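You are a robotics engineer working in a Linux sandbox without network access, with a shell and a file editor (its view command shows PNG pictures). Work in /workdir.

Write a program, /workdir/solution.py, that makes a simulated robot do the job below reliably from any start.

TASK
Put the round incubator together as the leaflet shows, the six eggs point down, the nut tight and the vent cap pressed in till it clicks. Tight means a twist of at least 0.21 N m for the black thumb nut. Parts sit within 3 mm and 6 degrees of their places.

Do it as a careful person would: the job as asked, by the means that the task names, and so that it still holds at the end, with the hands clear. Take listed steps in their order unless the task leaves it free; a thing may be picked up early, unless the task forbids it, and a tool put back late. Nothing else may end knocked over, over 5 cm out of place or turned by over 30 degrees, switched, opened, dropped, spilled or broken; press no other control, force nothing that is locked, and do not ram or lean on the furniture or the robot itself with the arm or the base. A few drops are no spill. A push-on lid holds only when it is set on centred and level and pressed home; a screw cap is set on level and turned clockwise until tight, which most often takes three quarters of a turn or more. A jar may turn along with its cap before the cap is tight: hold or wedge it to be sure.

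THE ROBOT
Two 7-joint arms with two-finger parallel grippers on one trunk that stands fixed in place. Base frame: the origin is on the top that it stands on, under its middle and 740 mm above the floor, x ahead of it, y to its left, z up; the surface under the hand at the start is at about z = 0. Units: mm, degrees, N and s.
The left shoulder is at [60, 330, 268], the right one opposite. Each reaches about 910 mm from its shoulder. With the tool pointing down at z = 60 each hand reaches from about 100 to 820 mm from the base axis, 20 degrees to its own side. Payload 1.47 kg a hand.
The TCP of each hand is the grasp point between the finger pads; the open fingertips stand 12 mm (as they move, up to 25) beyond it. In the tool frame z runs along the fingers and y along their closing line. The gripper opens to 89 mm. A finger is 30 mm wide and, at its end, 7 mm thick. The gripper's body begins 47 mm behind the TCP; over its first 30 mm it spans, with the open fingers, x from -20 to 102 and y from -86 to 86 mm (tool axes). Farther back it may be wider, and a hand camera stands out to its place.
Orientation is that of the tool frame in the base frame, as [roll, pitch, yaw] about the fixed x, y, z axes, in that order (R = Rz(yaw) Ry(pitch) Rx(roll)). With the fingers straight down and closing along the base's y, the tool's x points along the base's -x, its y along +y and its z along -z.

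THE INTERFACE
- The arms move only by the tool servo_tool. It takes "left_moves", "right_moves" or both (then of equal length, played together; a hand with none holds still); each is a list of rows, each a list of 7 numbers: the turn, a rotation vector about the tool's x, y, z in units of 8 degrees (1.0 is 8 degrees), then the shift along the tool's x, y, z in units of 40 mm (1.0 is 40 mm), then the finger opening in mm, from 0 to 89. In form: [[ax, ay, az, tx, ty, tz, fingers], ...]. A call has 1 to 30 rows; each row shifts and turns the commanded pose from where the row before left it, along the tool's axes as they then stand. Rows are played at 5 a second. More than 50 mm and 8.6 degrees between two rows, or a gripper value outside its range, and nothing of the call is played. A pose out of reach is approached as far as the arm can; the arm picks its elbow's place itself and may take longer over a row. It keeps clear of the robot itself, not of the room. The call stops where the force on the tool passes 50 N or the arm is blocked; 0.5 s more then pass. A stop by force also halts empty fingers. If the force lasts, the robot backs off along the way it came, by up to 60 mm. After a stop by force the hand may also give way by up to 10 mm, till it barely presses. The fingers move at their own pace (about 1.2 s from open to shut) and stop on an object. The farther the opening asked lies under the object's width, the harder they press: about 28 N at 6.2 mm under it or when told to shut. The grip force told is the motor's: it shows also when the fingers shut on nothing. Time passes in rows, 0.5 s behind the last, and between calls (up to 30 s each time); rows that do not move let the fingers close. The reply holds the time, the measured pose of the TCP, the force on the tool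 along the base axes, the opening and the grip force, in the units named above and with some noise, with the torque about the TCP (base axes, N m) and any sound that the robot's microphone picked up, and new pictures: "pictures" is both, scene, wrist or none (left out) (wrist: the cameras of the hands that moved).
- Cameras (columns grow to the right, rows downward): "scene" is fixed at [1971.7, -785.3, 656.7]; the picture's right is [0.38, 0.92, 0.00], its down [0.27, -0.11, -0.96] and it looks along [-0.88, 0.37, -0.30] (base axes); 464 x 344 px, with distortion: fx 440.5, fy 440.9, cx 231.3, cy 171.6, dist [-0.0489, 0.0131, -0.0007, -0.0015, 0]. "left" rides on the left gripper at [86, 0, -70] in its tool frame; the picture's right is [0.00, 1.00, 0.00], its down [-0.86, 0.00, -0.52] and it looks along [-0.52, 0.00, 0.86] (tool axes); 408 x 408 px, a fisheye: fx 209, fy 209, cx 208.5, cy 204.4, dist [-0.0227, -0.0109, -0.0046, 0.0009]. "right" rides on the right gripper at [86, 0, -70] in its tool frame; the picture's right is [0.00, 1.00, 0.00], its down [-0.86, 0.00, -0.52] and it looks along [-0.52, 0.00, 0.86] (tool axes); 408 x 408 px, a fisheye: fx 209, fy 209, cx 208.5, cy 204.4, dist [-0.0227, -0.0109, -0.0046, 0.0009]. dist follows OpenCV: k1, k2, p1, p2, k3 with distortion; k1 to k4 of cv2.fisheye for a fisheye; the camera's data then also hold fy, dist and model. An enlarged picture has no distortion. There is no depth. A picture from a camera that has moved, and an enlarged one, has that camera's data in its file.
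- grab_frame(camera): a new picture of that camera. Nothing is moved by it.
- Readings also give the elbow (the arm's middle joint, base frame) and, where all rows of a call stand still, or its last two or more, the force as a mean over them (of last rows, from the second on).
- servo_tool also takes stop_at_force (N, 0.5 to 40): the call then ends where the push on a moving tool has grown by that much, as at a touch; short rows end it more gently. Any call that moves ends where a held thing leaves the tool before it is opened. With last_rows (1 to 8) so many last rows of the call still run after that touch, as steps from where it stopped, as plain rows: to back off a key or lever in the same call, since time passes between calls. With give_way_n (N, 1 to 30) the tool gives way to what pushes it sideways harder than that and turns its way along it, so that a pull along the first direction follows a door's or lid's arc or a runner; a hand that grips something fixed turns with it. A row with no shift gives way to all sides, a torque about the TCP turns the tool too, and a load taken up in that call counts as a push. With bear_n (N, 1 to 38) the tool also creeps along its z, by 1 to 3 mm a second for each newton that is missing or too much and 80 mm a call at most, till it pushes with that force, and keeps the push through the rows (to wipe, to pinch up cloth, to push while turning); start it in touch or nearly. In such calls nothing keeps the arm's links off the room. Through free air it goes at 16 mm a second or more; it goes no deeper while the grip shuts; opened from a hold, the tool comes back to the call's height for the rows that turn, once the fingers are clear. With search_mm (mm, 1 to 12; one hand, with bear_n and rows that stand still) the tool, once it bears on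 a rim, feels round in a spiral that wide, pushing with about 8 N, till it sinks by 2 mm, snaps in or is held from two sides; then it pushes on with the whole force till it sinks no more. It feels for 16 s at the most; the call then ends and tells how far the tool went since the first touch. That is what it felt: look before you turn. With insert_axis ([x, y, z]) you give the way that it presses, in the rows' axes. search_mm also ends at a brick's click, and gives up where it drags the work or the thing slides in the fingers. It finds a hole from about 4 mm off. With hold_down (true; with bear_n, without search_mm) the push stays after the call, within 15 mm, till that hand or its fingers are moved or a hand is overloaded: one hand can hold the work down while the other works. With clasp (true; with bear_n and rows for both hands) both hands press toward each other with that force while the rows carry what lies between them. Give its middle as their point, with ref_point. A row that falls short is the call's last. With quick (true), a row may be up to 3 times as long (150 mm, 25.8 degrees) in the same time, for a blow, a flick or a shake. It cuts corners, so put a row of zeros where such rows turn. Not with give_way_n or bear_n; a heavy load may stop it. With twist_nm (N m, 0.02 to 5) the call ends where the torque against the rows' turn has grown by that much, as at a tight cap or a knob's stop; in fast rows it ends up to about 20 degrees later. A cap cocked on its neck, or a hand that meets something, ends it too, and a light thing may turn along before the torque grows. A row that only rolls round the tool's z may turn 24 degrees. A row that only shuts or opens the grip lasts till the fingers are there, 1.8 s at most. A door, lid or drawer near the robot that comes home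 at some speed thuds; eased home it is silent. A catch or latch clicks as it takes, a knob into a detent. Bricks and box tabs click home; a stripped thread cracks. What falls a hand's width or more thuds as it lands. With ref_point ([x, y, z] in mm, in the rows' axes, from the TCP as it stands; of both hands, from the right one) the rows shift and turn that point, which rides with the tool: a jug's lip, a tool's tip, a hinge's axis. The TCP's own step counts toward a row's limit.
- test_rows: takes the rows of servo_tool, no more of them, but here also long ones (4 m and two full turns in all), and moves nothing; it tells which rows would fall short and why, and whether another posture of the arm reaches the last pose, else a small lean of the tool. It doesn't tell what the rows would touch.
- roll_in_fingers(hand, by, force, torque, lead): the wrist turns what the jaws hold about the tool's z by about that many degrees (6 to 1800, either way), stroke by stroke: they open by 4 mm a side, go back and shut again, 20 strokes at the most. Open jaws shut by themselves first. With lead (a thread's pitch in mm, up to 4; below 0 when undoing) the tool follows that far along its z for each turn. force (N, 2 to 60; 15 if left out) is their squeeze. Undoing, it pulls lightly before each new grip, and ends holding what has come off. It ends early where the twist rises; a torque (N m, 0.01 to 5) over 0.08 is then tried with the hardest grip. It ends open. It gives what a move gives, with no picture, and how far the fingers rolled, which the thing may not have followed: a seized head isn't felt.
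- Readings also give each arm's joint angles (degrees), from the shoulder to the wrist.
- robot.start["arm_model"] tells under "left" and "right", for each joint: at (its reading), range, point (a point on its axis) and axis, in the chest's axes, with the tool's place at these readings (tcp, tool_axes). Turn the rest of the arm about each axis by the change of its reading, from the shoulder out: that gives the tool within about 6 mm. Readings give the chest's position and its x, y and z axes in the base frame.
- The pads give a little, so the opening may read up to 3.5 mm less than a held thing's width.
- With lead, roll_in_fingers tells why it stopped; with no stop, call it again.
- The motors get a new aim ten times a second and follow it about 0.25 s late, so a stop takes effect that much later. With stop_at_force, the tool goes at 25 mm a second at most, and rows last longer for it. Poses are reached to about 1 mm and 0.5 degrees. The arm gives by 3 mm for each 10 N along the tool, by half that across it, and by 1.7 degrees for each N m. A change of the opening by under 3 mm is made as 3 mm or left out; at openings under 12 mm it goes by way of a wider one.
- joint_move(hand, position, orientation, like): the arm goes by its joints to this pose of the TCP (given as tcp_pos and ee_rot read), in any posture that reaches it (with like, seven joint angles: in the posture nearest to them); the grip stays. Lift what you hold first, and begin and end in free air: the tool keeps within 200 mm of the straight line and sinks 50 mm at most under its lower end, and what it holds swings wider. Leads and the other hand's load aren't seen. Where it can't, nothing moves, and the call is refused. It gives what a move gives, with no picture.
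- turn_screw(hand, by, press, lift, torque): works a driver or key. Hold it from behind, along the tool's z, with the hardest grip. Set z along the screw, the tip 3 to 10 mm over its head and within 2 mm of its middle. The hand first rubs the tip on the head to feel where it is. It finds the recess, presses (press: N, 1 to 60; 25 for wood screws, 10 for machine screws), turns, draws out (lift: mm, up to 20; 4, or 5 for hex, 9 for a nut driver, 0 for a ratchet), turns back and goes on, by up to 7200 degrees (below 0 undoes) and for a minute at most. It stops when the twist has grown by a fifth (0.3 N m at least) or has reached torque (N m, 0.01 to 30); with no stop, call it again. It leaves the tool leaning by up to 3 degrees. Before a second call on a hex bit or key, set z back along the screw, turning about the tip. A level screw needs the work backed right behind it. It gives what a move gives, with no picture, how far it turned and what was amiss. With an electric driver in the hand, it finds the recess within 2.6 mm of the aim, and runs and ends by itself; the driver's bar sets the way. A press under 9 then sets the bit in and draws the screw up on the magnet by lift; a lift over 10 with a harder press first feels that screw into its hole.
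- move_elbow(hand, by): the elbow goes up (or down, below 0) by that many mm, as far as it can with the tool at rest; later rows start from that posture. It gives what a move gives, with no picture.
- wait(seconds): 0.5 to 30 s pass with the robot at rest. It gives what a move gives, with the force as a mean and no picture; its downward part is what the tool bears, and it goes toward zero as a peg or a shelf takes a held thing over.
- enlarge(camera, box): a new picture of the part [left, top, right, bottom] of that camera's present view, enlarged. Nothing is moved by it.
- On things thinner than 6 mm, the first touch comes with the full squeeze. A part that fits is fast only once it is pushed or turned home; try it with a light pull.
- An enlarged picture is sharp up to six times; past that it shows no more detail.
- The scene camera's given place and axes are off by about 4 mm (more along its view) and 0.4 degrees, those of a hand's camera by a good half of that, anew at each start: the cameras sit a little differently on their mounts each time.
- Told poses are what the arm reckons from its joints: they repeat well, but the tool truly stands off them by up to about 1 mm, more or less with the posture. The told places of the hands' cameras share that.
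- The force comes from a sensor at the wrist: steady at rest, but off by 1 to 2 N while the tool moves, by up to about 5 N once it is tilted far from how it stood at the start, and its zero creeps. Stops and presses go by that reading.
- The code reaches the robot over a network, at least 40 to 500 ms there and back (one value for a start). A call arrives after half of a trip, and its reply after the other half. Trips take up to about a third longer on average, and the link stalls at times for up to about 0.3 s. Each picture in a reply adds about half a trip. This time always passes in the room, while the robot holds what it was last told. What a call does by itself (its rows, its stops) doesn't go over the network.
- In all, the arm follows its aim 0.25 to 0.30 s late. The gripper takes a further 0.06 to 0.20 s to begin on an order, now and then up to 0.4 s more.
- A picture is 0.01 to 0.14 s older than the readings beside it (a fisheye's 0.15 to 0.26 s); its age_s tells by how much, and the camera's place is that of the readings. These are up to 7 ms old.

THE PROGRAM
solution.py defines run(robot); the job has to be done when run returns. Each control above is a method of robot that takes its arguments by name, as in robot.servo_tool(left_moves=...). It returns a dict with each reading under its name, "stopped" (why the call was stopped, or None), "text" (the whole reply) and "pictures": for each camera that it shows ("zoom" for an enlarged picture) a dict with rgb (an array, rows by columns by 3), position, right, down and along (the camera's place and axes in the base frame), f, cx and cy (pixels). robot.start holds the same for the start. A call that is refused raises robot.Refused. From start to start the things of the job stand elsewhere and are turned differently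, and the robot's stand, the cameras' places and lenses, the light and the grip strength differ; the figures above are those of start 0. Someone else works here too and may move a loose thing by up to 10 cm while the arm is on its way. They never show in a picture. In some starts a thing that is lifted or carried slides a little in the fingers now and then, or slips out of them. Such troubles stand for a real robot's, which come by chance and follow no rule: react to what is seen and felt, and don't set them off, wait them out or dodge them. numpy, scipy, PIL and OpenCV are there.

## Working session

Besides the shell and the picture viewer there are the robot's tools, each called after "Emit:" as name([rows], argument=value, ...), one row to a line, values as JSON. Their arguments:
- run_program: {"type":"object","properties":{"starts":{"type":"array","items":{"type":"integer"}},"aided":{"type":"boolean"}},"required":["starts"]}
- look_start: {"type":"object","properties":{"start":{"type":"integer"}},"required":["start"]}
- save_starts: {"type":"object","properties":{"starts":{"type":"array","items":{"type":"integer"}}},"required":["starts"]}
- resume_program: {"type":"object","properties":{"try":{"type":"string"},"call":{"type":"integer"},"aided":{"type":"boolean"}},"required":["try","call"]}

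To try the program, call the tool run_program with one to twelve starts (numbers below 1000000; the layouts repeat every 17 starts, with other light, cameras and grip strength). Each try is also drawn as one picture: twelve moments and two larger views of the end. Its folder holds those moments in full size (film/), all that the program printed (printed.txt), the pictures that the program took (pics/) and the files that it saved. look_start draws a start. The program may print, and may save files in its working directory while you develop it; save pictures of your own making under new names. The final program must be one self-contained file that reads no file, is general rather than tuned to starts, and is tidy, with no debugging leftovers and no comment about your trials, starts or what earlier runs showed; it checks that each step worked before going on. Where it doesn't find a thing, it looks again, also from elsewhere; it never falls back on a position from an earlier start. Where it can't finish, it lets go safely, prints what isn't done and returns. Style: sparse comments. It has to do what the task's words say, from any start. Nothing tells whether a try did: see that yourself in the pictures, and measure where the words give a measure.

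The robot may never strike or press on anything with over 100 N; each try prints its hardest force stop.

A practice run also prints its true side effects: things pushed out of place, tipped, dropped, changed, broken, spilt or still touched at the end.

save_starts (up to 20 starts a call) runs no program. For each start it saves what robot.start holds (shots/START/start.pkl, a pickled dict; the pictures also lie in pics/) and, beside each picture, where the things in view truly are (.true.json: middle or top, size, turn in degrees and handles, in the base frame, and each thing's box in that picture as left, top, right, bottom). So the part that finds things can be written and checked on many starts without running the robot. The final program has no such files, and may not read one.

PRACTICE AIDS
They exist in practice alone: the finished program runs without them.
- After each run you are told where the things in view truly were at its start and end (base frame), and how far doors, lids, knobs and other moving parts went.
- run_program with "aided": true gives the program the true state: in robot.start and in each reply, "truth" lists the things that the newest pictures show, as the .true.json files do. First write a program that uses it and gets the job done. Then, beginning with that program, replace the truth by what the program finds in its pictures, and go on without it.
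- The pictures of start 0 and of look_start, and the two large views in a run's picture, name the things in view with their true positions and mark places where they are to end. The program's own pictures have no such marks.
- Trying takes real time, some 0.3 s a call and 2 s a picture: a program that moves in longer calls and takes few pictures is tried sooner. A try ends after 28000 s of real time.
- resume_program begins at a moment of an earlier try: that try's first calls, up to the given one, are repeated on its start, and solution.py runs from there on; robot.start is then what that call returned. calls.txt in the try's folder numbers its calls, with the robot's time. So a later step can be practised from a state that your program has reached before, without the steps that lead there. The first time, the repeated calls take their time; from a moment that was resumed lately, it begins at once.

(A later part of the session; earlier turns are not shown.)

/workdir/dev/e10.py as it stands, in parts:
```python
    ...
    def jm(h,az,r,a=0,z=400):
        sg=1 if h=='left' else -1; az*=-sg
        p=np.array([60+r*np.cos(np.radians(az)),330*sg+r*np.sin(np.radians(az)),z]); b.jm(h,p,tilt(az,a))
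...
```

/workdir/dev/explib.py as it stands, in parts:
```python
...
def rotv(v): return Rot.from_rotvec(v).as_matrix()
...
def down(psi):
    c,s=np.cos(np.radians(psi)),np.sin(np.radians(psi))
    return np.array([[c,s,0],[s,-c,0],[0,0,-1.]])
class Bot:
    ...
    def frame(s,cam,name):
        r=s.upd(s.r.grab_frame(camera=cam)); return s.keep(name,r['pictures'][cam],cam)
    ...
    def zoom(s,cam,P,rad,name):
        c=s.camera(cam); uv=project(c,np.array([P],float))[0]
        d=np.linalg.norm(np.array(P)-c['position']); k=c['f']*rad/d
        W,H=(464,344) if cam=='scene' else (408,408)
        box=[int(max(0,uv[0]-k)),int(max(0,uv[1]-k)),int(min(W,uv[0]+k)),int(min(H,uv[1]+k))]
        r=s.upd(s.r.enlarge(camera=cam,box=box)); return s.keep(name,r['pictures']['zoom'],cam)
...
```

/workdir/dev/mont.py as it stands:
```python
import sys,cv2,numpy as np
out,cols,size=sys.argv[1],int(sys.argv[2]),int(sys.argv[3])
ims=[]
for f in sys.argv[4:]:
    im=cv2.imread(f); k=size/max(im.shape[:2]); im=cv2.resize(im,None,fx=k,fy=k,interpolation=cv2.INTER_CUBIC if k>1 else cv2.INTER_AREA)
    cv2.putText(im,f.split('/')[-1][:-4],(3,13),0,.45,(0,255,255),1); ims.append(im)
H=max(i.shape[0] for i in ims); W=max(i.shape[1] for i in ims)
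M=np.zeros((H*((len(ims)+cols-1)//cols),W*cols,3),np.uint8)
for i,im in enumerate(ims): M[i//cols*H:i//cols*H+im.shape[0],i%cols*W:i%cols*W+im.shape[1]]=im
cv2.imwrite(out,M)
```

Emit:
run_program(starts=[0,1,2,3,5,6,7,8,9,10,11,12], aided=true)

```text
start 0: the program ran to its end; ended at 79 s after 59 calls; force stops 0; side effects: none; picture: runs/015_start0/film.png
truly, at the start (base frame, mm): round incubator base middle [420.0, -53.0, 46.0], turned 0.0 degrees; water pot middle [429.0, 99.0, 13.0], turned -82.0 degrees; water pot middle [416.0, -295.0, 13.0], turned 166.0 degrees; water pot middle [52.0, 111.0, 13.0], turned 13.0 degrees; egg carousel middle [181.0, -25.0, 17.0], turned -7.0 degrees; hatching egg middle [589.0, -67.0, 31.0], turned 0.0 degrees; hatching egg middle [672.0, -195.0, 27.0], turned 57.0 degrees; hatching egg middle [517.0, -274.0, 27.0], turned -169.0 degrees; hatching egg middle [802.0, -112.0, 27.0], turned -90.0 degrees; hatching egg middle [692.0, -321.0, 27.0], turned 13.0 degrees; hatching egg middle [425.0, -220.0, 27.0], turned -91.0 degrees; clear dome middle [634.0, 80.0, 48.0], turned -1.0 degrees; black thumb nut middle [328.0, -311.0, 9.0], turned 57.0 degrees; vent cap middle [48.0, -239.0, 13.0], turned 148.0 degrees; hatching egg holder middle [655.0, -100.0, 13.0], turned 0.0 degrees; leaflet middle [423.0, 314.0, 133.0], turned 0.0 degrees
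truly, at the end (base frame, mm): round incubator base middle [420.0, -53.0, 46.0], turned 0.0 degrees; water pot middle [429.0, 99.0, 13.0], turned -82.0 degrees; water pot middle [416.0, -295.0, 13.0], turned 166.0 degrees; water pot middle [52.0, 111.0, 13.0], turned 13.0 degrees; egg carousel middle [181.0, -25.0, 17.0], turned -7.0 degrees; hatching egg middle [589.0, -67.0, 31.0], turned 0.0 degrees; hatching egg middle [672.0, -195.0, 27.0], turned 57.0 degrees; hatching egg middle [517.0, -274.0, 27.0], turned -169.0 degrees; hatching egg middle [802.0, -112.0, 27.0], turned -90.0 degrees; hatching egg middle [692.0, -321.0, 27.0], turned 13.0 degrees; hatching egg middle [425.0, -220.0, 27.0], turned -91.0 degrees; clear dome middle [634.0, 80.0, 48.0], turned -1.0 degrees; black thumb nut middle [328.0, -311.0, 9.0], turned 57.0 degrees; vent cap middle [48.0, -239.0, 13.0], turned 148.0 degrees; leaflet middle [423.0, 314.0, 133.0], turned 0.0 degrees

start 1: the program ran to its end; ended at 84 s after 59 calls; force stops 0; side effects: none; picture: runs/015_start1/film.png
truly, at the start (base frame, mm): round incubator base middle [474.0, 48.0, 46.0], turned 180.0 degrees; water pot middle [687.0, 176.0, 13.0], turned -77.0 degrees; water pot middle [605.0, -39.0, 13.0], turned -179.0 degrees; water pot middle [618.0, 110.0, 13.0], turned 161.0 degrees; egg carousel middle [796.0, -38.0, 17.0], turned 121.0 degrees; hatching egg middle [648.0, -46.0, 21.0], turned -64.0 degrees; hatching egg middle [97.0, 103.0, 27.0], turned 49.0 degrees; hatching egg middle [151.0, 216.0, 27.0], turned 109.0 degrees; hatching egg middle [311.0, 156.0, 32.0], turned 176.0 degrees; hatching egg middle [415.0, 266.0, 27.0], turned -23.0 degrees; hatching egg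 middle [297.0, 225.0, 27.0], turned -80.0 degrees; clear dome middle [277.0, -36.0, 48.0], turned -150.0 degrees; black thumb nut middle [713.0, 355.0, 9.0], turned 148.0 degrees; vent cap middle [810.0, 127.0, 13.0], turned 0.0 degrees; hatching egg holder middle [242.0, 132.0, 13.0], turned 174.0 degrees
truly, at the end (base frame, mm): round incubator base middle [474.0, 48.0, 46.0], turned 180.0 degrees; water pot middle [687.0, 176.0, 13.0], turned -77.0 degrees; water pot middle [605.0, -39.0, 13.0], turned -179.0 degrees; water pot middle [618.0, 110.0, 13.0], turned 161.0 degrees; egg carousel middle [796.0, -38.0, 17.0], turned 121.0 degrees; hatching egg middle [648.0, -46.0, 21.0], turned -64.0 degrees; hatching egg middle [97.0, 103.0, 27.0], turned 49.0 degrees; hatching egg middle [151.0, 216.0, 27.0], turned 109.0 degrees; hatching egg middle [311.0, 156.0, 32.0], turned 176.0 degrees; hatching egg middle [415.0, 266.0, 27.0], turned -23.0 degrees; hatching egg middle [297.0, 225.0, 27.0], turned -80.0 degrees; clear dome middle [277.0, -36.0, 48.0], turned -150.0 degrees; black thumb nut middle [713.0, 355.0, 9.0], turned 148.0 degrees; vent cap middle [810.0, 127.0, 13.0], turned 0.0 degrees

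start 2: the program ran to its end; ended at 85 s after 59 calls; force stops 0; side effects: none; picture: runs/015_start2/film.png
truly, at the start (base frame, mm): round incubator base middle [480.0, 53.0, 46.0], turned -180.0 degrees; water pot middle [502.0, 239.0, 13.0], turned 1.0 degrees; water pot middle [719.0, 87.0, 13.0], turned -44.0 degrees; water pot middle [816.0, 228.0, 13.0], turned 125.0 degrees; egg carousel middle [765.0, -65.0, 17.0], turned 94.0 degrees; hatching egg middle [372.0, 294.0, 27.0], turned 133.0 degrees; hatching egg middle [258.0, 60.0, 31.0], turned -180.0 degrees; hatching egg middle [256.0, 223.0, 27.0], turned 22.0 degrees; hatching egg middle [520.0, -99.0, 27.0], turned -21.0 degrees; hatching egg middle [84.0, 176.0, 27.0], turned 172.0 degrees; hatching egg middle [259.0, 290.0, 27.0], turned -88.0 degrees; clear dome middle [260.0, -90.0, 48.0], turned -180.0 degrees; black thumb nut middle [644.0, 101.0, 9.0], turned -101.0 degrees; vent cap middle [843.0, 138.0, 13.0], turned -120.0 degrees; leaflet middle [426.0, -307.0, 133.0], turned -178.0 degrees; hatching egg holder middle [257.0, 93.0, 13.0], turned -180.0 degrees
truly, at the end (base frame, mm): round incubator base middle [480.0, 53.0, 46.0], turned -180.0 degrees; water pot middle [502.0, 239.0, 13.0], turned 1.0 degrees; water pot middle [719.0, 87.0, 13.0], turned -44.0 degrees; water pot middle [816.0, 228.0, 13.0], turned 125.0 degrees; egg carousel middle [765.0, -65.0, 17.0], turned 94.0 degrees; hatching egg middle [372.0, 294.0, 27.0], turned 133.0 degrees; hatching egg middle [258.0, 60.0, 31.0], turned -180.0 degrees; hatching egg middle [256.0, 223.0, 27.0], turned 22.0 degrees; hatching egg middle [520.0, -99.0, 27.0], turned -21.0 degrees; hatching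 egg middle [84.0, 176.0, 27.0], turned 172.0 degrees; hatching egg middle [259.0, 290.0, 27.0], turned -88.0 degrees; clear dome middle [260.0, -90.0, 48.0], turned -180.0 degrees; black thumb nut middle [644.0, 101.0, 9.0], turned -101.0 degrees; vent cap middle [843.0, 138.0, 13.0], turned -120.0 degrees; leaflet middle [426.0, -307.0, 133.0], turned -178.0 degrees

start 3: the program ran to its end; ended at 72 s after 59 calls; force stops 0; side effects: none; picture: runs/015_start3/film.png
truly, at the start (base frame, mm): round incubator base middle [430.0, 53.0, 46.0], turned -180.0 degrees; water pot middle [610.0, 189.0, 13.0], turned 73.0 degrees; water pot middle [825.0, 29.0, 13.0], turned -91.0 degrees; water pot middle [756.0, 196.0, 13.0], turned -143.0 degrees; egg carousel middle [649.0, 7.0, 17.0], turned -177.0 degrees; hatching egg middle [318.0, 234.0, 27.0], turned 72.0 degrees; hatching egg middle [415.0, 214.0, 27.0], turned 38.0 degrees; hatching egg middle [226.0, 311.0, 27.0], turned -21.0 degrees; hatching egg middle [367.0, -99.0, 27.0], turned -168.0 degrees; hatching egg middle [247.0, 216.0, 27.0], turned 28.0 degrees; hatching egg middle [50.0, 98.0, 27.0], turned -168.0 degrees; clear dome middle [210.0, -90.0, 48.0], turned -180.0 degrees; black thumb nut middle [786.0, -63.0, 9.0], turned 159.0 degrees; vent cap middle [469.0, -155.0, 13.0], turned 9.0 degrees; leaflet middle [404.0, -305.0, 133.0], turned -178.0 degrees; hatching egg holder middle [195.0, 100.0, 13.0], turned 180.0 degrees
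truly, at the end (base frame, mm): round incubator base middle [430.0, 53.0, 46.0], turned -180.0 degrees; water pot middle [610.0, 189.0, 13.0], turned 73.0 degrees; water pot middle [825.0, 29.0, 13.0], turned -91.0 degrees; water pot middle [756.0, 196.0, 13.0], turned -143.0 degrees; egg carousel middle [649.0, 7.0, 17.0], turned -177.0 degrees; hatching egg middle [318.0, 234.0, 27.0], turned 72.0 degrees; hatching egg middle [415.0, 214.0, 27.0], turned 38.0 degrees; hatching egg middle [226.0, 311.0, 27.0], turned -21.0 degrees; hatching egg middle [367.0, -99.0, 27.0], turned -168.0 degrees; hatching egg middle [247.0, 216.0, 27.0], turned 28.0 degrees; hatching egg middle [50.0, 98.0, 27.0], turned -168.0 degrees; clear dome middle [210.0, -90.0, 48.0], turned -180.0 degrees; black thumb nut middle [786.0, -63.0, 9.0], turned 159.0 degrees; vent cap middle [469.0, -155.0, 13.0], turned 9.0 degrees; leaflet middle [404.0, -305.0, 133.0], turned -178.0 degrees

start 5: the program ran to its end; ended at 90 s after 59 calls; force stops 0; side effects: none; picture: runs/015_start5/film.png
truly, at the start (base frame, mm): round incubator base middle [480.0, 53.0, 46.0], turned -180.0 degrees; water pot middle [357.0, 218.0, 13.0], turned -73.0 degrees; water pot middle [572.0, 261.0, 13.0], turned -156.0 degrees; water pot middle [746.0, 133.0, 13.0], turned 8.0 degrees; egg carousel middle [823.0, -28.0, 17.0], turned -67.0 degrees; hatching egg middle [459.0, -96.0, 27.0], turned 11.0 degrees; hatching egg middle [475.0, 278.0, 27.0], turned -92.0 degrees; hatching egg middle [224.0, 338.0, 27.0], turned 115.0 degrees; hatching egg middle [306.0, 129.0, 31.0], turned -179.0 degrees; hatching egg middle [131.0, 141.0, 27.0], turned 84.0 degrees; hatching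 egg middle [403.0, 292.0, 27.0], turned 27.0 degrees; clear dome middle [250.0, -95.0, 48.0], turned 172.0 degrees; black thumb nut middle [848.0, 125.0, 9.0], turned 61.0 degrees; vent cap middle [647.0, 156.0, 13.0], turned 19.0 degrees; leaflet middle [590.0, -253.0, 133.0], turned 180.0 degrees; hatching egg holder middle [240.0, 95.0, 13.0], turned -179.0 degrees
truly, at the end (base frame, mm): round incubator base middle [480.0, 53.0, 46.0], turned -180.0 degrees; water pot middle [357.0, 218.0, 13.0], turned -73.0 degrees; water pot middle [572.0, 261.0, 13.0], turned -156.0 degrees; water pot middle [746.0, 133.0, 13.0], turned 8.0 degrees; egg carousel middle [823.0, -28.0, 17.0], turned -67.0 degrees; hatching egg middle [459.0, -96.0, 27.0], turned 11.0 degrees; hatching egg middle [475.0, 278.0, 27.0], turned -92.0 degrees; hatching egg middle [224.0, 338.0, 27.0], turned 115.0 degrees; hatching egg middle [306.0, 129.0, 31.0], turned -179.0 degrees; hatching egg middle [131.0, 141.0, 27.0], turned 84.0 degrees; hatching egg middle [403.0, 292.0, 27.0], turned 27.0 degrees; clear dome middle [250.0, -95.0, 48.0], turned 172.0 degrees; black thumb nut middle [848.0, 125.0, 9.0], turned 61.0 degrees; vent cap middle [647.0, 156.0, 13.0], turned 19.0 degrees; leaflet middle [590.0, -253.0, 133.0], turned 180.0 degrees

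start 6: the program ran to its end; ended at 72 s after 59 calls; force stops 0; side effects: none; picture: runs/015_start6/film.png
truly, at the start (base frame, mm): round incubator base middle [435.0, 85.0, 46.0], turned -172.0 degrees; water pot middle [595.0, 241.0, 13.0], turned 170.0 degrees; water pot middle [502.0, -127.0, 13.0], turned 63.0 degrees; water pot middle [898.0, 190.0, 13.0], turned -161.0 degrees; egg carousel middle [654.0, -11.0, 17.0], turned 179.0 degrees; hatching egg middle [412.0, -94.0, 27.0], turned 115.0 degrees; hatching egg middle [171.0, 58.0, 31.0], turned 179.0 degrees; hatching egg middle [350.0, 323.0, 27.0], turned -56.0 degrees; hatching egg middle [238.0, 123.0, 31.0], turned 179.0 degrees; hatching egg middle [177.0, 303.0, 27.0], turned -39.0 degrees; hatching egg middle [256.0, 319.0, 27.0], turned -48.0 degrees; clear dome middle [210.0, -90.0, 48.0], turned -180.0 degrees; black thumb nut middle [781.0, 136.0, 9.0], turned -108.0 degrees; vent cap middle [669.0, 275.0, 13.0], turned 100.0 degrees; hatching egg holder middle [172.0, 91.0, 13.0], turned 179.0 degrees
truly, at the end (base frame, mm): round incubator base middle [435.0, 85.0, 46.0], turned -172.0 degrees; water pot middle [595.0, 241.0, 13.0], turned 170.0 degrees; water pot middle [502.0, -127.0, 13.0], turned 63.0 degrees; water pot middle [898.0, 190.0, 13.0], turned -161.0 degrees; egg carousel middle [654.0, -11.0, 17.0], turned 179.0 degrees; hatching egg middle [412.0, -94.0, 27.0], turned 115.0 degrees; hatching egg middle [171.0, 58.0, 31.0], turned 179.0 degrees; hatching egg middle [350.0, 323.0, 27.0], turned -56.0 degrees; hatching egg middle [238.0, 123.0, 31.0], turned 179.0 degrees; hatching egg middle [177.0, 303.0, 27.0], turned -39.0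 degrees; hatching egg middle [256.0, 319.0, 27.0], turned -48.0 degrees; clear dome middle [210.0, -90.0, 48.0], turned -180.0 degrees; black thumb nut middle [781.0, 136.0, 9.0], turned -108.0 degrees; vent cap middle [669.0, 275.0, 13.0], turned 100.0 degrees

start 7: the program ran to its end; ended at 82 s after 59 calls; force stops 0; side effects: none; picture: runs/015_start7/film.png
truly, at the start (base frame, mm): round incubator base middle [380.0, 53.0, 46.0], turned -180.0 degrees; water pot middle [760.0, 37.0, 13.0], turned 32.0 degrees; water pot middle [414.0, 212.0, 13.0], turned -80.0 degrees; water pot middle [553.0, 299.0, 13.0], turned -170.0 degrees; egg carousel middle [614.0, 30.0, 17.0], turned 175.0 degrees; hatching egg middle [339.0, 223.0, 27.0], turned -148.0 degrees; hatching egg middle [145.0, 67.0, 31.0], turned -180.0 degrees; hatching egg middle [442.0, -123.0, 27.0], turned 70.0 degrees; hatching egg middle [499.0, 212.0, 27.0], turned -81.0 degrees; hatching egg middle [226.0, 244.0, 27.0], turned -68.0 degrees; hatching egg middle [62.0, 184.0, 27.0], turned 136.0 degrees; clear dome middle [166.0, -86.0, 48.0], turned 178.0 degrees; black thumb nut middle [741.0, 206.0, 9.0], turned -134.0 degrees; vent cap middle [846.0, 8.0, 13.0], turned -7.0 degrees; leaflet middle [400.0, -331.0, 133.0], turned 180.0 degrees; hatching egg holder middle [145.0, 100.0, 13.0], turned -180.0 degrees
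truly, at the end (base frame, mm): round incubator base middle [380.0, 53.0, 46.0], turned -180.0 degrees; water pot middle [760.0, 37.0, 13.0], turned 32.0 degrees; water pot middle [414.0, 212.0, 13.0], turned -80.0 degrees; water pot middle [553.0, 299.0, 13.0], turned -170.0 degrees; egg carousel middle [614.0, 30.0, 17.0], turned 175.0 degrees; hatching egg middle [339.0, 223.0, 27.0], turned -148.0 degrees; hatching egg middle [145.0, 67.0, 31.0], turned -180.0 degrees; hatching egg middle [442.0, -123.0, 27.0], turned 70.0 degrees; hatching egg middle [499.0, 212.0, 27.0], turned -81.0 degrees; hatching egg middle [226.0, 244.0, 27.0], turned -68.0 degrees; hatching egg middle [62.0, 184.0, 27.0], turned 136.0 degrees; clear dome middle [166.0, -86.0, 48.0], turned 178.0 degrees; black thumb nut middle [741.0, 206.0, 9.0], turned -134.0 degrees; vent cap middle [846.0, 8.0, 13.0], turned -7.0 degrees; leaflet middle [400.0, -331.0, 133.0], turned 180.0 degrees

start 8: the program ran to its end; ended at 82 s after 59 calls; force stops 0; side effects: none; picture: runs/015_start8/film.png
truly, at the start (base frame, mm): round incubator base middle [410.0, 20.0, 46.0], turned 86.0 degrees; water pot middle [12.0, -164.0, 13.0], turned 162.0 degrees; water pot middle [231.0, -306.0, 13.0], turned -97.0 degrees; water pot middle [322.0, -151.0, 13.0], turned 56.0 degrees; egg carousel middle [165.0, -74.0, 17.0], turned -2.0 degrees; hatching egg middle [476.0, -328.0, 27.0], turned 84.0 degrees; hatching egg middle [592.0, -292.0, 27.0], turned -116.0 degrees; hatching egg middle [702.0, -244.0, 27.0], turned -74.0 degrees; hatching egg middle [465.0, -152.0, 27.0], turned 20.0 degrees; hatching egg middle [392.0, -158.0, 27.0], turned -15.0 degrees; hatching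 egg middle [829.0, -134.0, 27.0], turned -122.0 degrees; clear dome middle [662.0, 84.0, 48.0], turned -4.0 degrees; black thumb nut middle [69.0, 196.0, 9.0], turned -127.0 degrees; vent cap middle [43.0, -236.0, 13.0], turned 63.0 degrees; leaflet middle [452.0, 305.0, 133.0], turned -1.0 degrees; hatching egg holder middle [655.0, -100.0, 13.0], turned 0.0 degrees
truly, at the end (base frame, mm): round incubator base middle [410.0, 20.0, 46.0], turned 86.0 degrees; water pot middle [12.0, -164.0, 13.0], turned 162.0 degrees; water pot middle [231.0, -306.0, 13.0], turned -97.0 degrees; water pot middle [322.0, -151.0, 13.0], turned 56.0 degrees; egg carousel middle [165.0, -74.0, 17.0], turned -2.0 degrees; hatching egg middle [476.0, -328.0, 27.0], turned 84.0 degrees; hatching egg middle [592.0, -292.0, 27.0], turned -116.0 degrees; hatching egg middle [702.0, -244.0, 27.0], turned -74.0 degrees; hatching egg middle [465.0, -152.0, 27.0], turned 20.0 degrees; hatching egg middle [392.0, -158.0, 27.0], turned -15.0 degrees; hatching egg middle [829.0, -134.0, 27.0], turned -122.0 degrees; clear dome middle [662.0, 84.0, 48.0], turned -4.0 degrees; black thumb nut middle [69.0, 196.0, 9.0], turned -127.0 degrees; vent cap middle [43.0, -236.0, 13.0], turned 63.0 degrees; leaflet middle [452.0, 305.0, 133.0], turned -1.0 degrees

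start 9: the program ran to its end; ended at 75 s after 59 calls; force stops 0; side effects: none; picture: runs/015_start9/film.png
truly, at the start (base frame, mm): round incubator base middle [420.0, -172.0, 46.0], turned -87.0 degrees; water pot middle [383.0, -4.0, 13.0], turned -175.0 degrees; water pot middle [238.0, -290.0, 13.0], turned 53.0 degrees; water pot middle [22.0, 112.0, 13.0], turned 53.0 degrees; egg carousel middle [200.0, 74.0, 17.0], turned -4.0 degrees; hatching egg middle [386.0, 136.0, 27.0], turned 142.0 degrees; hatching egg middle [525.0, 94.0, 27.0], turned 95.0 degrees; hatching egg middle [509.0, 27.0, 27.0], turned -158.0 degrees; hatching egg middle [584.0, -238.0, 27.0], turned 138.0 degrees; hatching egg middle [829.0, -113.0, 27.0], turned -168.0 degrees; hatching egg middle [707.0, -265.0, 27.0], turned 136.0 degrees; clear dome middle [673.0, 90.0, 48.0], turned 1.0 degrees; black thumb nut middle [59.0, -87.0, 9.0], turned 147.0 degrees; vent cap middle [167.0, -159.0, 13.0], turned -96.0 degrees; leaflet middle [374.0, 310.0, 133.0], turned 1.0 degrees; hatching egg holder middle [655.0, -100.0, 13.0], turned 0.0 degrees
truly, at the end (base frame, mm): round incubator base middle [420.0, -172.0, 46.0], turned -87.0 degrees; water pot middle [383.0, -4.0, 13.0], turned -175.0 degrees; water pot middle [238.0, -290.0, 13.0], turned 53.0 degrees; water pot middle [22.0, 112.0, 13.0], turned 53.0 degrees; egg carousel middle [200.0, 74.0, 17.0], turned -4.0 degrees; hatching egg middle [386.0, 136.0, 27.0], turned 142.0 degrees; hatching egg middle [525.0, 94.0, 27.0], turned 95.0 degrees; hatching egg middle [509.0, 27.0, 27.0], turned -158.0 degrees; hatching egg middle [584.0, -238.0, 27.0], turned 138.0 degrees; hatching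 egg middle [829.0, -113.0, 27.0], turned -168.0 degrees; hatching egg middle [707.0, -265.0, 27.0], turned 136.0 degrees; clear dome middle [673.0, 90.0, 48.0], turned 1.0 degrees; black thumb nut middle [59.0, -87.0, 9.0], turned 147.0 degrees; vent cap middle [167.0, -159.0, 13.0], turned -96.0 degrees; leaflet middle [374.0, 310.0, 133.0], turned 1.0 degrees

start 10: the program ran to its end; ended at 89 s after 59 calls; force stops 0; side effects: none; picture: runs/015_start10/film.png
truly, at the start (base frame, mm): round incubator base middle [494.0, 57.0, 46.0], turned -180.0 degrees; water pot middle [585.0, 341.0, 13.0], turned 142.0 degrees; water pot middle [678.0, 210.0, 13.0], turned -119.0 degrees; water pot middle [710.0, 123.0, 13.0], turned 155.0 degrees; egg carousel middle [733.0, -67.0, 17.0], turned 178.0 degrees; hatching egg middle [586.0, 209.0, 27.0], turned -140.0 degrees; hatching egg middle [467.0, -131.0, 27.0], turned 6.0 degrees; hatching egg middle [234.0, 210.0, 27.0], turned 147.0 degrees; hatching egg middle [330.0, 119.0, 31.0], turned -180.0 degrees; hatching egg middle [461.0, 255.0, 27.0], turned -176.0 degrees; hatching egg middle [144.0, 211.0, 27.0], turned -160.0 degrees; clear dome middle [247.0, -89.0, 48.0], turned 180.0 degrees; black thumb nut middle [885.0, 92.0, 9.0], turned 53.0 degrees; vent cap middle [848.0, 216.0, 13.0], turned -41.0 degrees; hatching egg holder middle [265.0, 86.0, 13.0], turned -180.0 degrees; leaflet middle [464.0, -316.0, 133.0], turned -180.0 degrees
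truly, at the end (base frame, mm): round incubator base middle [494.0, 57.0, 46.0], turned -180.0 degrees; water pot middle [585.0, 341.0, 13.0], turned 142.0 degrees; water pot middle [678.0, 210.0, 13.0], turned -119.0 degrees; water pot middle [710.0, 123.0, 13.0], turned 155.0 degrees; egg carousel middle [733.0, -67.0, 17.0], turned 178.0 degrees; hatching egg middle [586.0, 209.0, 27.0], turned -140.0 degrees; hatching egg middle [467.0, -131.0, 27.0], turned 6.0 degrees; hatching egg middle [234.0, 210.0, 27.0], turned 147.0 degrees; hatching egg middle [330.0, 119.0, 31.0], turned -180.0 degrees; hatching egg middle [461.0, 255.0, 27.0], turned -176.0 degrees; hatching egg middle [144.0, 211.0, 27.0], turned -160.0 degrees; clear dome middle [247.0, -89.0, 48.0], turned 180.0 degrees; black thumb nut middle [885.0, 92.0, 9.0], turned 53.0 degrees; vent cap middle [848.0, 216.0, 13.0], turned -41.0 degrees; leaflet middle [464.0, -316.0, 133.0], turned -180.0 degrees

start 11: the program ran to its end; ended at 88 s after 59 calls; force stops 0; side effects: none; picture: runs/015_start11/film.png
truly, at the start (base frame, mm): round incubator base middle [480.0, 100.0, 46.0], turned -92.0 degrees; water pot middle [631.0, 203.0, 13.0], turned 6.0 degrees; water pot middle [831.0, 216.0, 13.0], turned -22.0 degrees; water pot middle [904.0, 186.0, 13.0], turned -32.0 degrees; egg carousel middle [704.0, 8.0, 17.0], turned -179.0 degrees; hatching egg middle [311.0, 67.0, 31.0], turned -180.0 degrees; hatching egg middle [180.0, 215.0, 27.0], turned -109.0 degrees; hatching egg middle [179.0, 67.0, 31.0], turned -180.0 degrees; hatching egg middle [302.0, 290.0, 27.0], turned -85.0 degrees; hatching egg middle [486.0, -60.0, 27.0], turned -29.0 degrees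; hatching egg middle [92.0, 207.0, 27.0], turned -53.0 degrees; clear dome middle [233.0, -80.0, 48.0], turned -180.0 degrees; black thumb nut middle [677.0, 273.0, 9.0], turned -83.0 degrees; vent cap middle [866.0, 22.0, 13.0], turned -37.0 degrees; hatching egg holder middle [245.0, 100.0, 13.0], turned -180.0 degrees
truly, at the end (base frame, mm): round incubator base middle [480.0, 100.0, 46.0], turned -92.0 degrees; water pot middle [631.0, 203.0, 13.0], turned 6.0 degrees; water pot middle [831.0, 216.0, 13.0], turned -22.0 degrees; water pot middle [904.0, 186.0, 13.0], turned -32.0 degrees; egg carousel middle [704.0, 8.0, 17.0], turned -179.0 degrees; hatching egg middle [311.0, 67.0, 31.0], turned -180.0 degrees; hatching egg middle [180.0, 215.0, 27.0], turned -109.0 degrees; hatching egg middle [179.0, 67.0, 31.0], turned -180.0 degrees; hatching egg middle [302.0, 290.0, 27.0], turned -85.0 degrees; hatching egg middle [486.0, -60.0, 27.0], turned -29.0 degrees; hatching egg middle [92.0, 207.0, 27.0], turned -53.0 degrees; clear dome middle [233.0, -80.0, 48.0], turned -180.0 degrees; black thumb nut middle [677.0, 273.0, 9.0], turned -83.0 degrees; vent cap middle [866.0, 22.0, 13.0], turned -37.0 degrees

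start 12: the program ran to its end; ended at 69 s after 59 calls; force stops 0; side effects: none; picture: runs/015_start12/film.png
truly, at the start (base frame, mm): round incubator base middle [480.0, 53.0, 46.0], turned -180.0 degrees; water pot middle [713.0, 205.0, 13.0], turned -124.0 degrees; water pot middle [844.0, 64.0, 13.0], turned -106.0 degrees; water pot middle [912.0, 165.0, 13.0], turned -39.0 degrees; egg carousel middle [687.0, -21.0, 17.0], turned 91.0 degrees; hatching egg middle [394.0, 226.0, 27.0], turned -177.0 degrees; hatching egg middle [417.0, -132.0, 27.0], turned -41.0 degrees; hatching egg middle [150.0, 68.0, 31.0], turned 174.0 degrees; hatching egg middle [469.0, 219.0, 27.0], turned -76.0 degrees; hatching egg middle [500.0, -136.0, 27.0], turned -101.0 degrees; hatching egg middle [301.0, 267.0, 21.0], turned 97.0 degrees; clear dome middle [260.0, -90.0, 48.0], turned -180.0 degrees; black thumb nut middle [681.0, 310.0, 9.0], turned -74.0 degrees; vent cap middle [802.0, -194.0, 13.0], turned -138.0 degrees; leaflet middle [472.0, -308.0, 133.0], turned -178.0 degrees; hatching egg holder middle [219.0, 95.0, 13.0], turned 174.0 degrees
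truly, at the end (base frame, mm): round incubator base middle [480.0, 53.0, 46.0], turned -180.0 degrees; water pot middle [713.0, 205.0, 13.0], turned -124.0 degrees; water pot middle [844.0, 64.0, 13.0], turned -106.0 degrees; water pot middle [912.0, 165.0, 13.0], turned -39.0 degrees; egg carousel middle [687.0, -21.0, 17.0], turned 91.0 degrees; hatching egg middle [394.0, 226.0, 27.0], turned -177.0 degrees; hatching egg middle [417.0, -132.0, 27.0], turned -41.0 degrees; hatching egg middle [150.0, 68.0, 31.0], turned 174.0 degrees; hatching egg middle [469.0, 219.0, 27.0], turned -76.0 degrees; hatching egg middle [500.0, -136.0, 27.0], turned -101.0 degrees; hatching egg middle [301.0, 267.0, 21.0], turned 97.0 degrees; clear dome middle [260.0, -90.0, 48.0], turned -180.0 degrees; black thumb nut middle [681.0, 310.0, 9.0], turned -74.0 degrees; vent cap middle [802.0, -194.0, 13.0], turned -138.0 degrees; leaflet middle [472.0, -308.0, 133.0], turned -178.0 degrees
```

```bash
cd /workdir; cat >> dev/e10.py <<'EOF'
    if abs(B['centre'][0]-430)<2 and abs(B['centre'][1]-53)<2:
        for i,psi in enumerate((0,90,-90)):
            b.jm('left',np.array([420,150,330.]),down(psi))
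            R=np.array([[0,0,1.],[1,0,0],[0,1,0]]).T@rotv([0,np.radians(-0),0])
            if i==0: b.jm('right',np.array([420,-180,400.]),down(90)@rotv([0,np.radians(80),0]))
            b.frame('right',f'g{i}'); b.zoom('right',[420,150,440],170,f'gz{i}')
        jm('right',-15,330); jm('left',-15,330)
EOF
cat dev/explib.py dev/e10.py > solution.py
```

```text
(no output)
```

Emit:
run_program(starts=[4,13,14,15,16], aided=true)

```text
start 4: the program ran to its end; ended at 86 s after 71 calls; force stops 0; side effects: none; picture: runs/016_start4/film.png
truly, at the start (base frame, mm): round incubator base middle [430.0, 53.0, 46.0], turned -180.0 degrees; water pot middle [456.0, 252.0, 13.0], turned 32.0 degrees; water pot middle [797.0, 97.0, 13.0], turned -179.0 degrees; water pot middle [871.0, 164.0, 13.0], turned -24.0 degrees; egg carousel middle [657.0, -79.0, 17.0], turned 175.0 degrees; hatching egg middle [429.0, -134.0, 27.0], turned 58.0 degrees; hatching egg middle [215.0, 322.0, 27.0], turned 36.0 degrees; hatching egg middle [129.0, 67.0, 31.0], turned 180.0 degrees; hatching egg middle [378.0, 215.0, 27.0], turned -148.0 degrees; hatching egg middle [356.0, 300.0, 27.0], turned 61.0 degrees; hatching egg middle [55.0, 91.0, 27.0], turned -169.0 degrees; clear dome middle [210.0, -98.0, 48.0], turned -174.0 degrees; black thumb nut middle [659.0, 75.0, 9.0], turned -3.0 degrees; vent cap middle [598.0, 79.0, 13.0], turned -73.0 degrees; leaflet middle [430.0, -319.0, 133.0], turned -180.0 degrees; hatching egg holder middle [195.0, 100.0, 13.0], turned 180.0 degrees
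truly, at the end (base frame, mm): round incubator base middle [430.0, 53.0, 46.0], turned -180.0 degrees; water pot middle [456.0, 252.0, 13.0], turned 32.0 degrees; water pot middle [797.0, 97.0, 13.0], turned -179.0 degrees; water pot middle [871.0, 164.0, 13.0], turned -24.0 degrees; egg carousel middle [657.0, -79.0, 17.0], turned 175.0 degrees; hatching egg middle [429.0, -134.0, 27.0], turned 58.0 degrees; hatching egg middle [215.0, 322.0, 27.0], turned 36.0 degrees; hatching egg middle [129.0, 67.0, 31.0], turned 180.0 degrees; hatching egg middle [378.0, 215.0, 27.0], turned -148.0 degrees; hatching egg middle [356.0, 300.0, 27.0], turned 61.0 degrees; hatching egg middle [55.0, 91.0, 27.0], turned -169.0 degrees; clear dome middle [210.0, -98.0, 48.0], turned -174.0 degrees; black thumb nut middle [659.0, 75.0, 9.0], turned -3.0 degrees; vent cap middle [598.0, 79.0, 13.0], turned -73.0 degrees; leaflet middle [430.0, -319.0, 133.0], turned -180.0 degrees

start 13: the program ran to its end; ended at 85 s after 59 calls; force stops 0; side effects: none; picture: runs/016_start13/film.png
truly, at the start (base frame, mm): round incubator base middle [488.0, 37.0, 46.0], turned -178.0 degrees; water pot middle [590.0, -132.0, 13.0], turned 56.0 degrees; water pot middle [725.0, 252.0, 13.0], turned 106.0 degrees; water pot middle [864.0, -9.0, 13.0], turned 85.0 degrees; egg carousel middle [730.0, 61.0, 17.0], turned -172.0 degrees; hatching egg middle [589.0, 260.0, 27.0], turned 60.0 degrees; hatching egg middle [258.0, 73.0, 31.0], turned -178.0 degrees; hatching egg middle [110.0, 105.0, 27.0], turned 54.0 degrees; hatching egg middle [304.0, 232.0, 27.0], turned 57.0 degrees; hatching egg middle [432.0, 262.0, 27.0], turned 56.0 degrees; hatching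 egg middle [274.0, 321.0, 27.0], turned 1.0 degrees; clear dome middle [257.0, -82.0, 48.0], turned 176.0 degrees; black thumb nut middle [745.0, -102.0, 9.0], turned 85.0 degrees; vent cap middle [859.0, 219.0, 13.0], turned -20.0 degrees; leaflet middle [505.0, -313.0, 133.0], turned 179.0 degrees; hatching egg holder middle [257.0, 106.0, 13.0], turned -178.0 degrees
truly, at the end (base frame, mm): round incubator base middle [488.0, 37.0, 46.0], turned -178.0 degrees; water pot middle [590.0, -132.0, 13.0], turned 56.0 degrees; water pot middle [725.0, 252.0, 13.0], turned 106.0 degrees; water pot middle [864.0, -9.0, 13.0], turned 85.0 degrees; egg carousel middle [730.0, 61.0, 17.0], turned -172.0 degrees; hatching egg middle [589.0, 260.0, 27.0], turned 60.0 degrees; hatching egg middle [258.0, 73.0, 31.0], turned -178.0 degrees; hatching egg middle [110.0, 105.0, 27.0], turned 54.0 degrees; hatching egg middle [304.0, 232.0, 27.0], turned 57.0 degrees; hatching egg middle [432.0, 262.0, 27.0], turned 56.0 degrees; hatching egg middle [274.0, 321.0, 27.0], turned 1.0 degrees; clear dome middle [257.0, -82.0, 48.0], turned 176.0 degrees; black thumb nut middle [745.0, -102.0, 9.0], turned 85.0 degrees; vent cap middle [859.0, 219.0, 13.0], turned -20.0 degrees; leaflet middle [505.0, -313.0, 133.0], turned 179.0 degrees

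start 14: the program ran to its end; ended at 88 s after 59 calls; force stops 0; side effects: none; picture: runs/016_start14/film.png
truly, at the start (base frame, mm): round incubator base middle [434.0, -70.0, 46.0], turned 5.0 degrees; water pot middle [491.0, 131.0, 13.0], turned -173.0 degrees; water pot middle [599.0, 183.0, 13.0], turned -166.0 degrees; water pot middle [616.0, 275.0, 13.0], turned 119.0 degrees; egg carousel middle [656.0, -2.0, 17.0], turned 175.0 degrees; hatching egg middle [268.0, 65.0, 31.0], turned -178.0 degrees; hatching egg middle [41.0, 211.0, 27.0], turned 174.0 degrees; hatching egg middle [374.0, 202.0, 27.0], turned -66.0 degrees; hatching egg middle [274.0, 318.0, 27.0], turned -12.0 degrees; hatching egg middle [287.0, 253.0, 27.0], turned 0.0 degrees; hatching egg middle [134.0, 127.0, 31.0], turned -178.0 degrees; clear dome middle [183.0, -95.0, 48.0], turned 176.0 degrees; black thumb nut middle [785.0, -102.0, 9.0], turned -121.0 degrees; vent cap middle [857.0, 108.0, 13.0], turned -104.0 degrees; leaflet middle [430.0, -319.0, 133.0], turned -180.0 degrees; hatching egg holder middle [201.0, 96.0, 13.0], turned -178.0 degrees
truly, at the end (base frame, mm): round incubator base middle [434.0, -70.0, 46.0], turned 5.0 degrees; water pot middle [491.0, 131.0, 13.0], turned -173.0 degrees; water pot middle [599.0, 183.0, 13.0], turned -166.0 degrees; water pot middle [616.0, 275.0, 13.0], turned 119.0 degrees; egg carousel middle [656.0, -2.0, 17.0], turned 175.0 degrees; hatching egg middle [268.0, 65.0, 31.0], turned -178.0 degrees; hatching egg middle [41.0, 211.0, 27.0], turned 174.0 degrees; hatching egg middle [374.0, 202.0, 27.0], turned -66.0 degrees; hatching egg middle [274.0, 318.0, 27.0], turned -12.0 degrees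; hatching egg middle [287.0, 253.0, 27.0], turned 0.0 degrees; hatching egg middle [134.0, 127.0, 31.0], turned -178.0 degrees; clear dome middle [183.0, -95.0, 48.0], turned 176.0 degrees; black thumb nut middle [785.0, -102.0, 9.0], turned -121.0 degrees; vent cap middle [857.0, 108.0, 13.0], turned -104.0 degrees; leaflet middle [430.0, -319.0, 133.0], turned -180.0 degrees

start 15: the program crashed; ended at 66 s after 47 calls; force stops 0; side effects: none; picture: runs/016_start15/film.png
truly, at the start (base frame, mm): round incubator base middle [466.0, 203.0, 46.0], turned 1.0 degrees; water pot middle [525.0, -12.0, 13.0], turned 52.0 degrees; water pot middle [638.0, 282.0, 13.0], turned -96.0 degrees; water pot middle [871.0, -24.0, 13.0], turned -97.0 degrees; egg carousel middle [676.0, 25.0, 17.0], turned -178.0 degrees; hatching egg middle [311.0, 67.0, 31.0], turned -180.0 degrees; hatching egg middle [415.0, 9.0, 27.0], turned 22.0 degrees; hatching egg middle [99.0, 185.0, 27.0], turned 47.0 degrees; hatching egg middle [245.0, 67.0, 31.0], turned 105.0 degrees; hatching egg middle [314.0, 279.0, 27.0], turned -127.0 degrees; hatching egg middle [228.0, 254.0, 27.0], turned -145.0 degrees; clear dome middle [260.0, -90.0, 48.0], turned -180.0 degrees; black thumb nut middle [730.0, 317.0, 9.0], turned -148.0 degrees; vent cap middle [860.0, 96.0, 13.0], turned -151.0 degrees; leaflet middle [390.0, -307.0, 133.0], turned -178.0 degrees; hatching egg holder middle [245.0, 100.0, 13.0], turned 180.0 degrees
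truly, at the end (base frame, mm): round incubator base middle [466.0, 203.0, 46.0], turned 1.0 degrees; water pot middle [525.0, -12.0, 13.0], turned 52.0 degrees; water pot middle [638.0, 282.0, 13.0], turned -96.0 degrees; water pot middle [871.0, -24.0, 13.0], turned -97.0 degrees; egg carousel middle [676.0, 25.0, 17.0], turned -178.0 degrees; hatching egg middle [311.0, 67.0, 31.0], turned -180.0 degrees; hatching egg middle [415.0, 9.0, 27.0], turned 22.0 degrees; hatching egg middle [99.0, 185.0, 27.0], turned 47.0 degrees; hatching egg middle [245.0, 67.0, 31.0], turned 105.0 degrees; hatching egg middle [314.0, 279.0, 27.0], turned -127.0 degrees; hatching egg middle [228.0, 254.0, 27.0], turned -145.0 degrees; clear dome middle [260.0, -90.0, 48.0], turned -180.0 degrees; black thumb nut middle [730.0, 317.0, 9.0], turned -148.0 degrees; vent cap middle [860.0, 96.0, 13.0], turned -151.0 degrees; leaflet middle [390.0, -307.0, 133.0], turned -178.0 degrees
Traceback (most recent call last):
  File "solution.py", line 112, in run
    with contextlib.redirect_stdout(io.StringIO()): run2(robot)
                                                    ~~~~^^^^^^^
  File "solution.py", line 133, in run2
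    if i==0: b.jm(h,p+[0,0,170],R)
             ~~~~^^^^^^^^^^^^^^^^^
  File "solution.py", line 102, in jm
    r=b.upd(robot.joint_move(hand=h,position=list(map(float,p)),orientation=Rot.from_matrix(R).as_euler('xyz',degrees=True).tolist(),like=np.degrees(q).tolist()))
            ~~~~~~~~~~~~~~~~^^^^^^^^^^^^^^^^^^^^^^^^^^^^^^^^^^^^^^^^^^^^^^^^^^^^^^^^^^^^^^^^^^^^^^^^^^^^^^^^^^^^^^^^^^^^^^^^^^^^^^^^^^^^^^^^^^^^^^^^^^^^^^^^^^^^^
Refused: it found no way there; nothing moved

start 16: the program ran to its end; ended at 66 s after 59 calls; force stops 0; side effects: none; picture: runs/016_start16/film.png
truly, at the start (base frame, mm): round incubator base middle [330.0, -193.0, 46.0], turned -45.0 degrees; water pot middle [156.0, -253.0, 13.0], turned -33.0 degrees; water pot middle [376.0, -25.0, 13.0], turned -66.0 degrees; water pot middle [120.0, 198.0, 13.0], turned -36.0 degrees; egg carousel middle [233.0, 57.0, 17.0], turned -66.0 degrees; hatching egg middle [480.0, -59.0, 27.0], turned 146.0 degrees; hatching egg middle [618.0, -511.0, 27.0], turned -119.0 degrees; hatching egg middle [247.0, -384.0, 27.0], turned 120.0 degrees; hatching egg middle [403.0, -604.0, 27.0], turned -24.0 degrees; hatching egg middle [491.0, -149.0, 27.0], turned 43.0 degrees; hatching egg middle [341.0, -445.0, 27.0], turned 24.0 degrees; clear dome middle [587.0, -247.0, 48.0], turned -45.0 degrees; black thumb nut middle [114.0, -108.0, 9.0], turned 79.0 degrees; vent cap middle [35.0, -176.0, 13.0], turned -62.0 degrees; leaflet middle [589.0, 47.0, 133.0], turned -44.0 degrees; hatching egg holder middle [463.0, -392.0, 13.0], turned -45.0 degrees
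truly, at the end (base frame, mm): round incubator base middle [330.0, -193.0, 46.0], turned -45.0 degrees; water pot middle [156.0, -253.0, 13.0], turned -33.0 degrees; water pot middle [376.0, -25.0, 13.0], turned -66.0 degrees; water pot middle [120.0, 198.0, 13.0], turned -36.0 degrees; egg carousel middle [233.0, 57.0, 17.0], turned -66.0 degrees; hatching egg middle [480.0, -59.0, 27.0], turned 146.0 degrees; hatching egg middle [618.0, -511.0, 27.0], turned -119.0 degrees; hatching egg middle [247.0, -384.0, 27.0], turned 120.0 degrees; hatching egg middle [403.0, -604.0, 27.0], turned -24.0 degrees; hatching egg middle [491.0, -149.0, 27.0], turned 43.0 degrees; hatching egg middle [341.0, -445.0, 27.0], turned 24.0 degrees; clear dome middle [587.0, -247.0, 48.0], turned -45.0 degrees; black thumb nut middle [114.0, -108.0, 9.0], turned 79.0 degrees; vent cap middle [35.0, -176.0, 13.0], turned -62.0 degrees; hatching egg holder middle [463.0, -392.0, 13.0], turned -45.0 degrees
```

```bash
cd /workdir; r=runs/016_start16; python3 dev/mont.py /tmp/a.png 6 325 $r/sv_*.png; r=runs/016_start4; python3 dev/mont.py /tmp/b.png 3 600 $r/gz?.png
```

```text
(no output)
```

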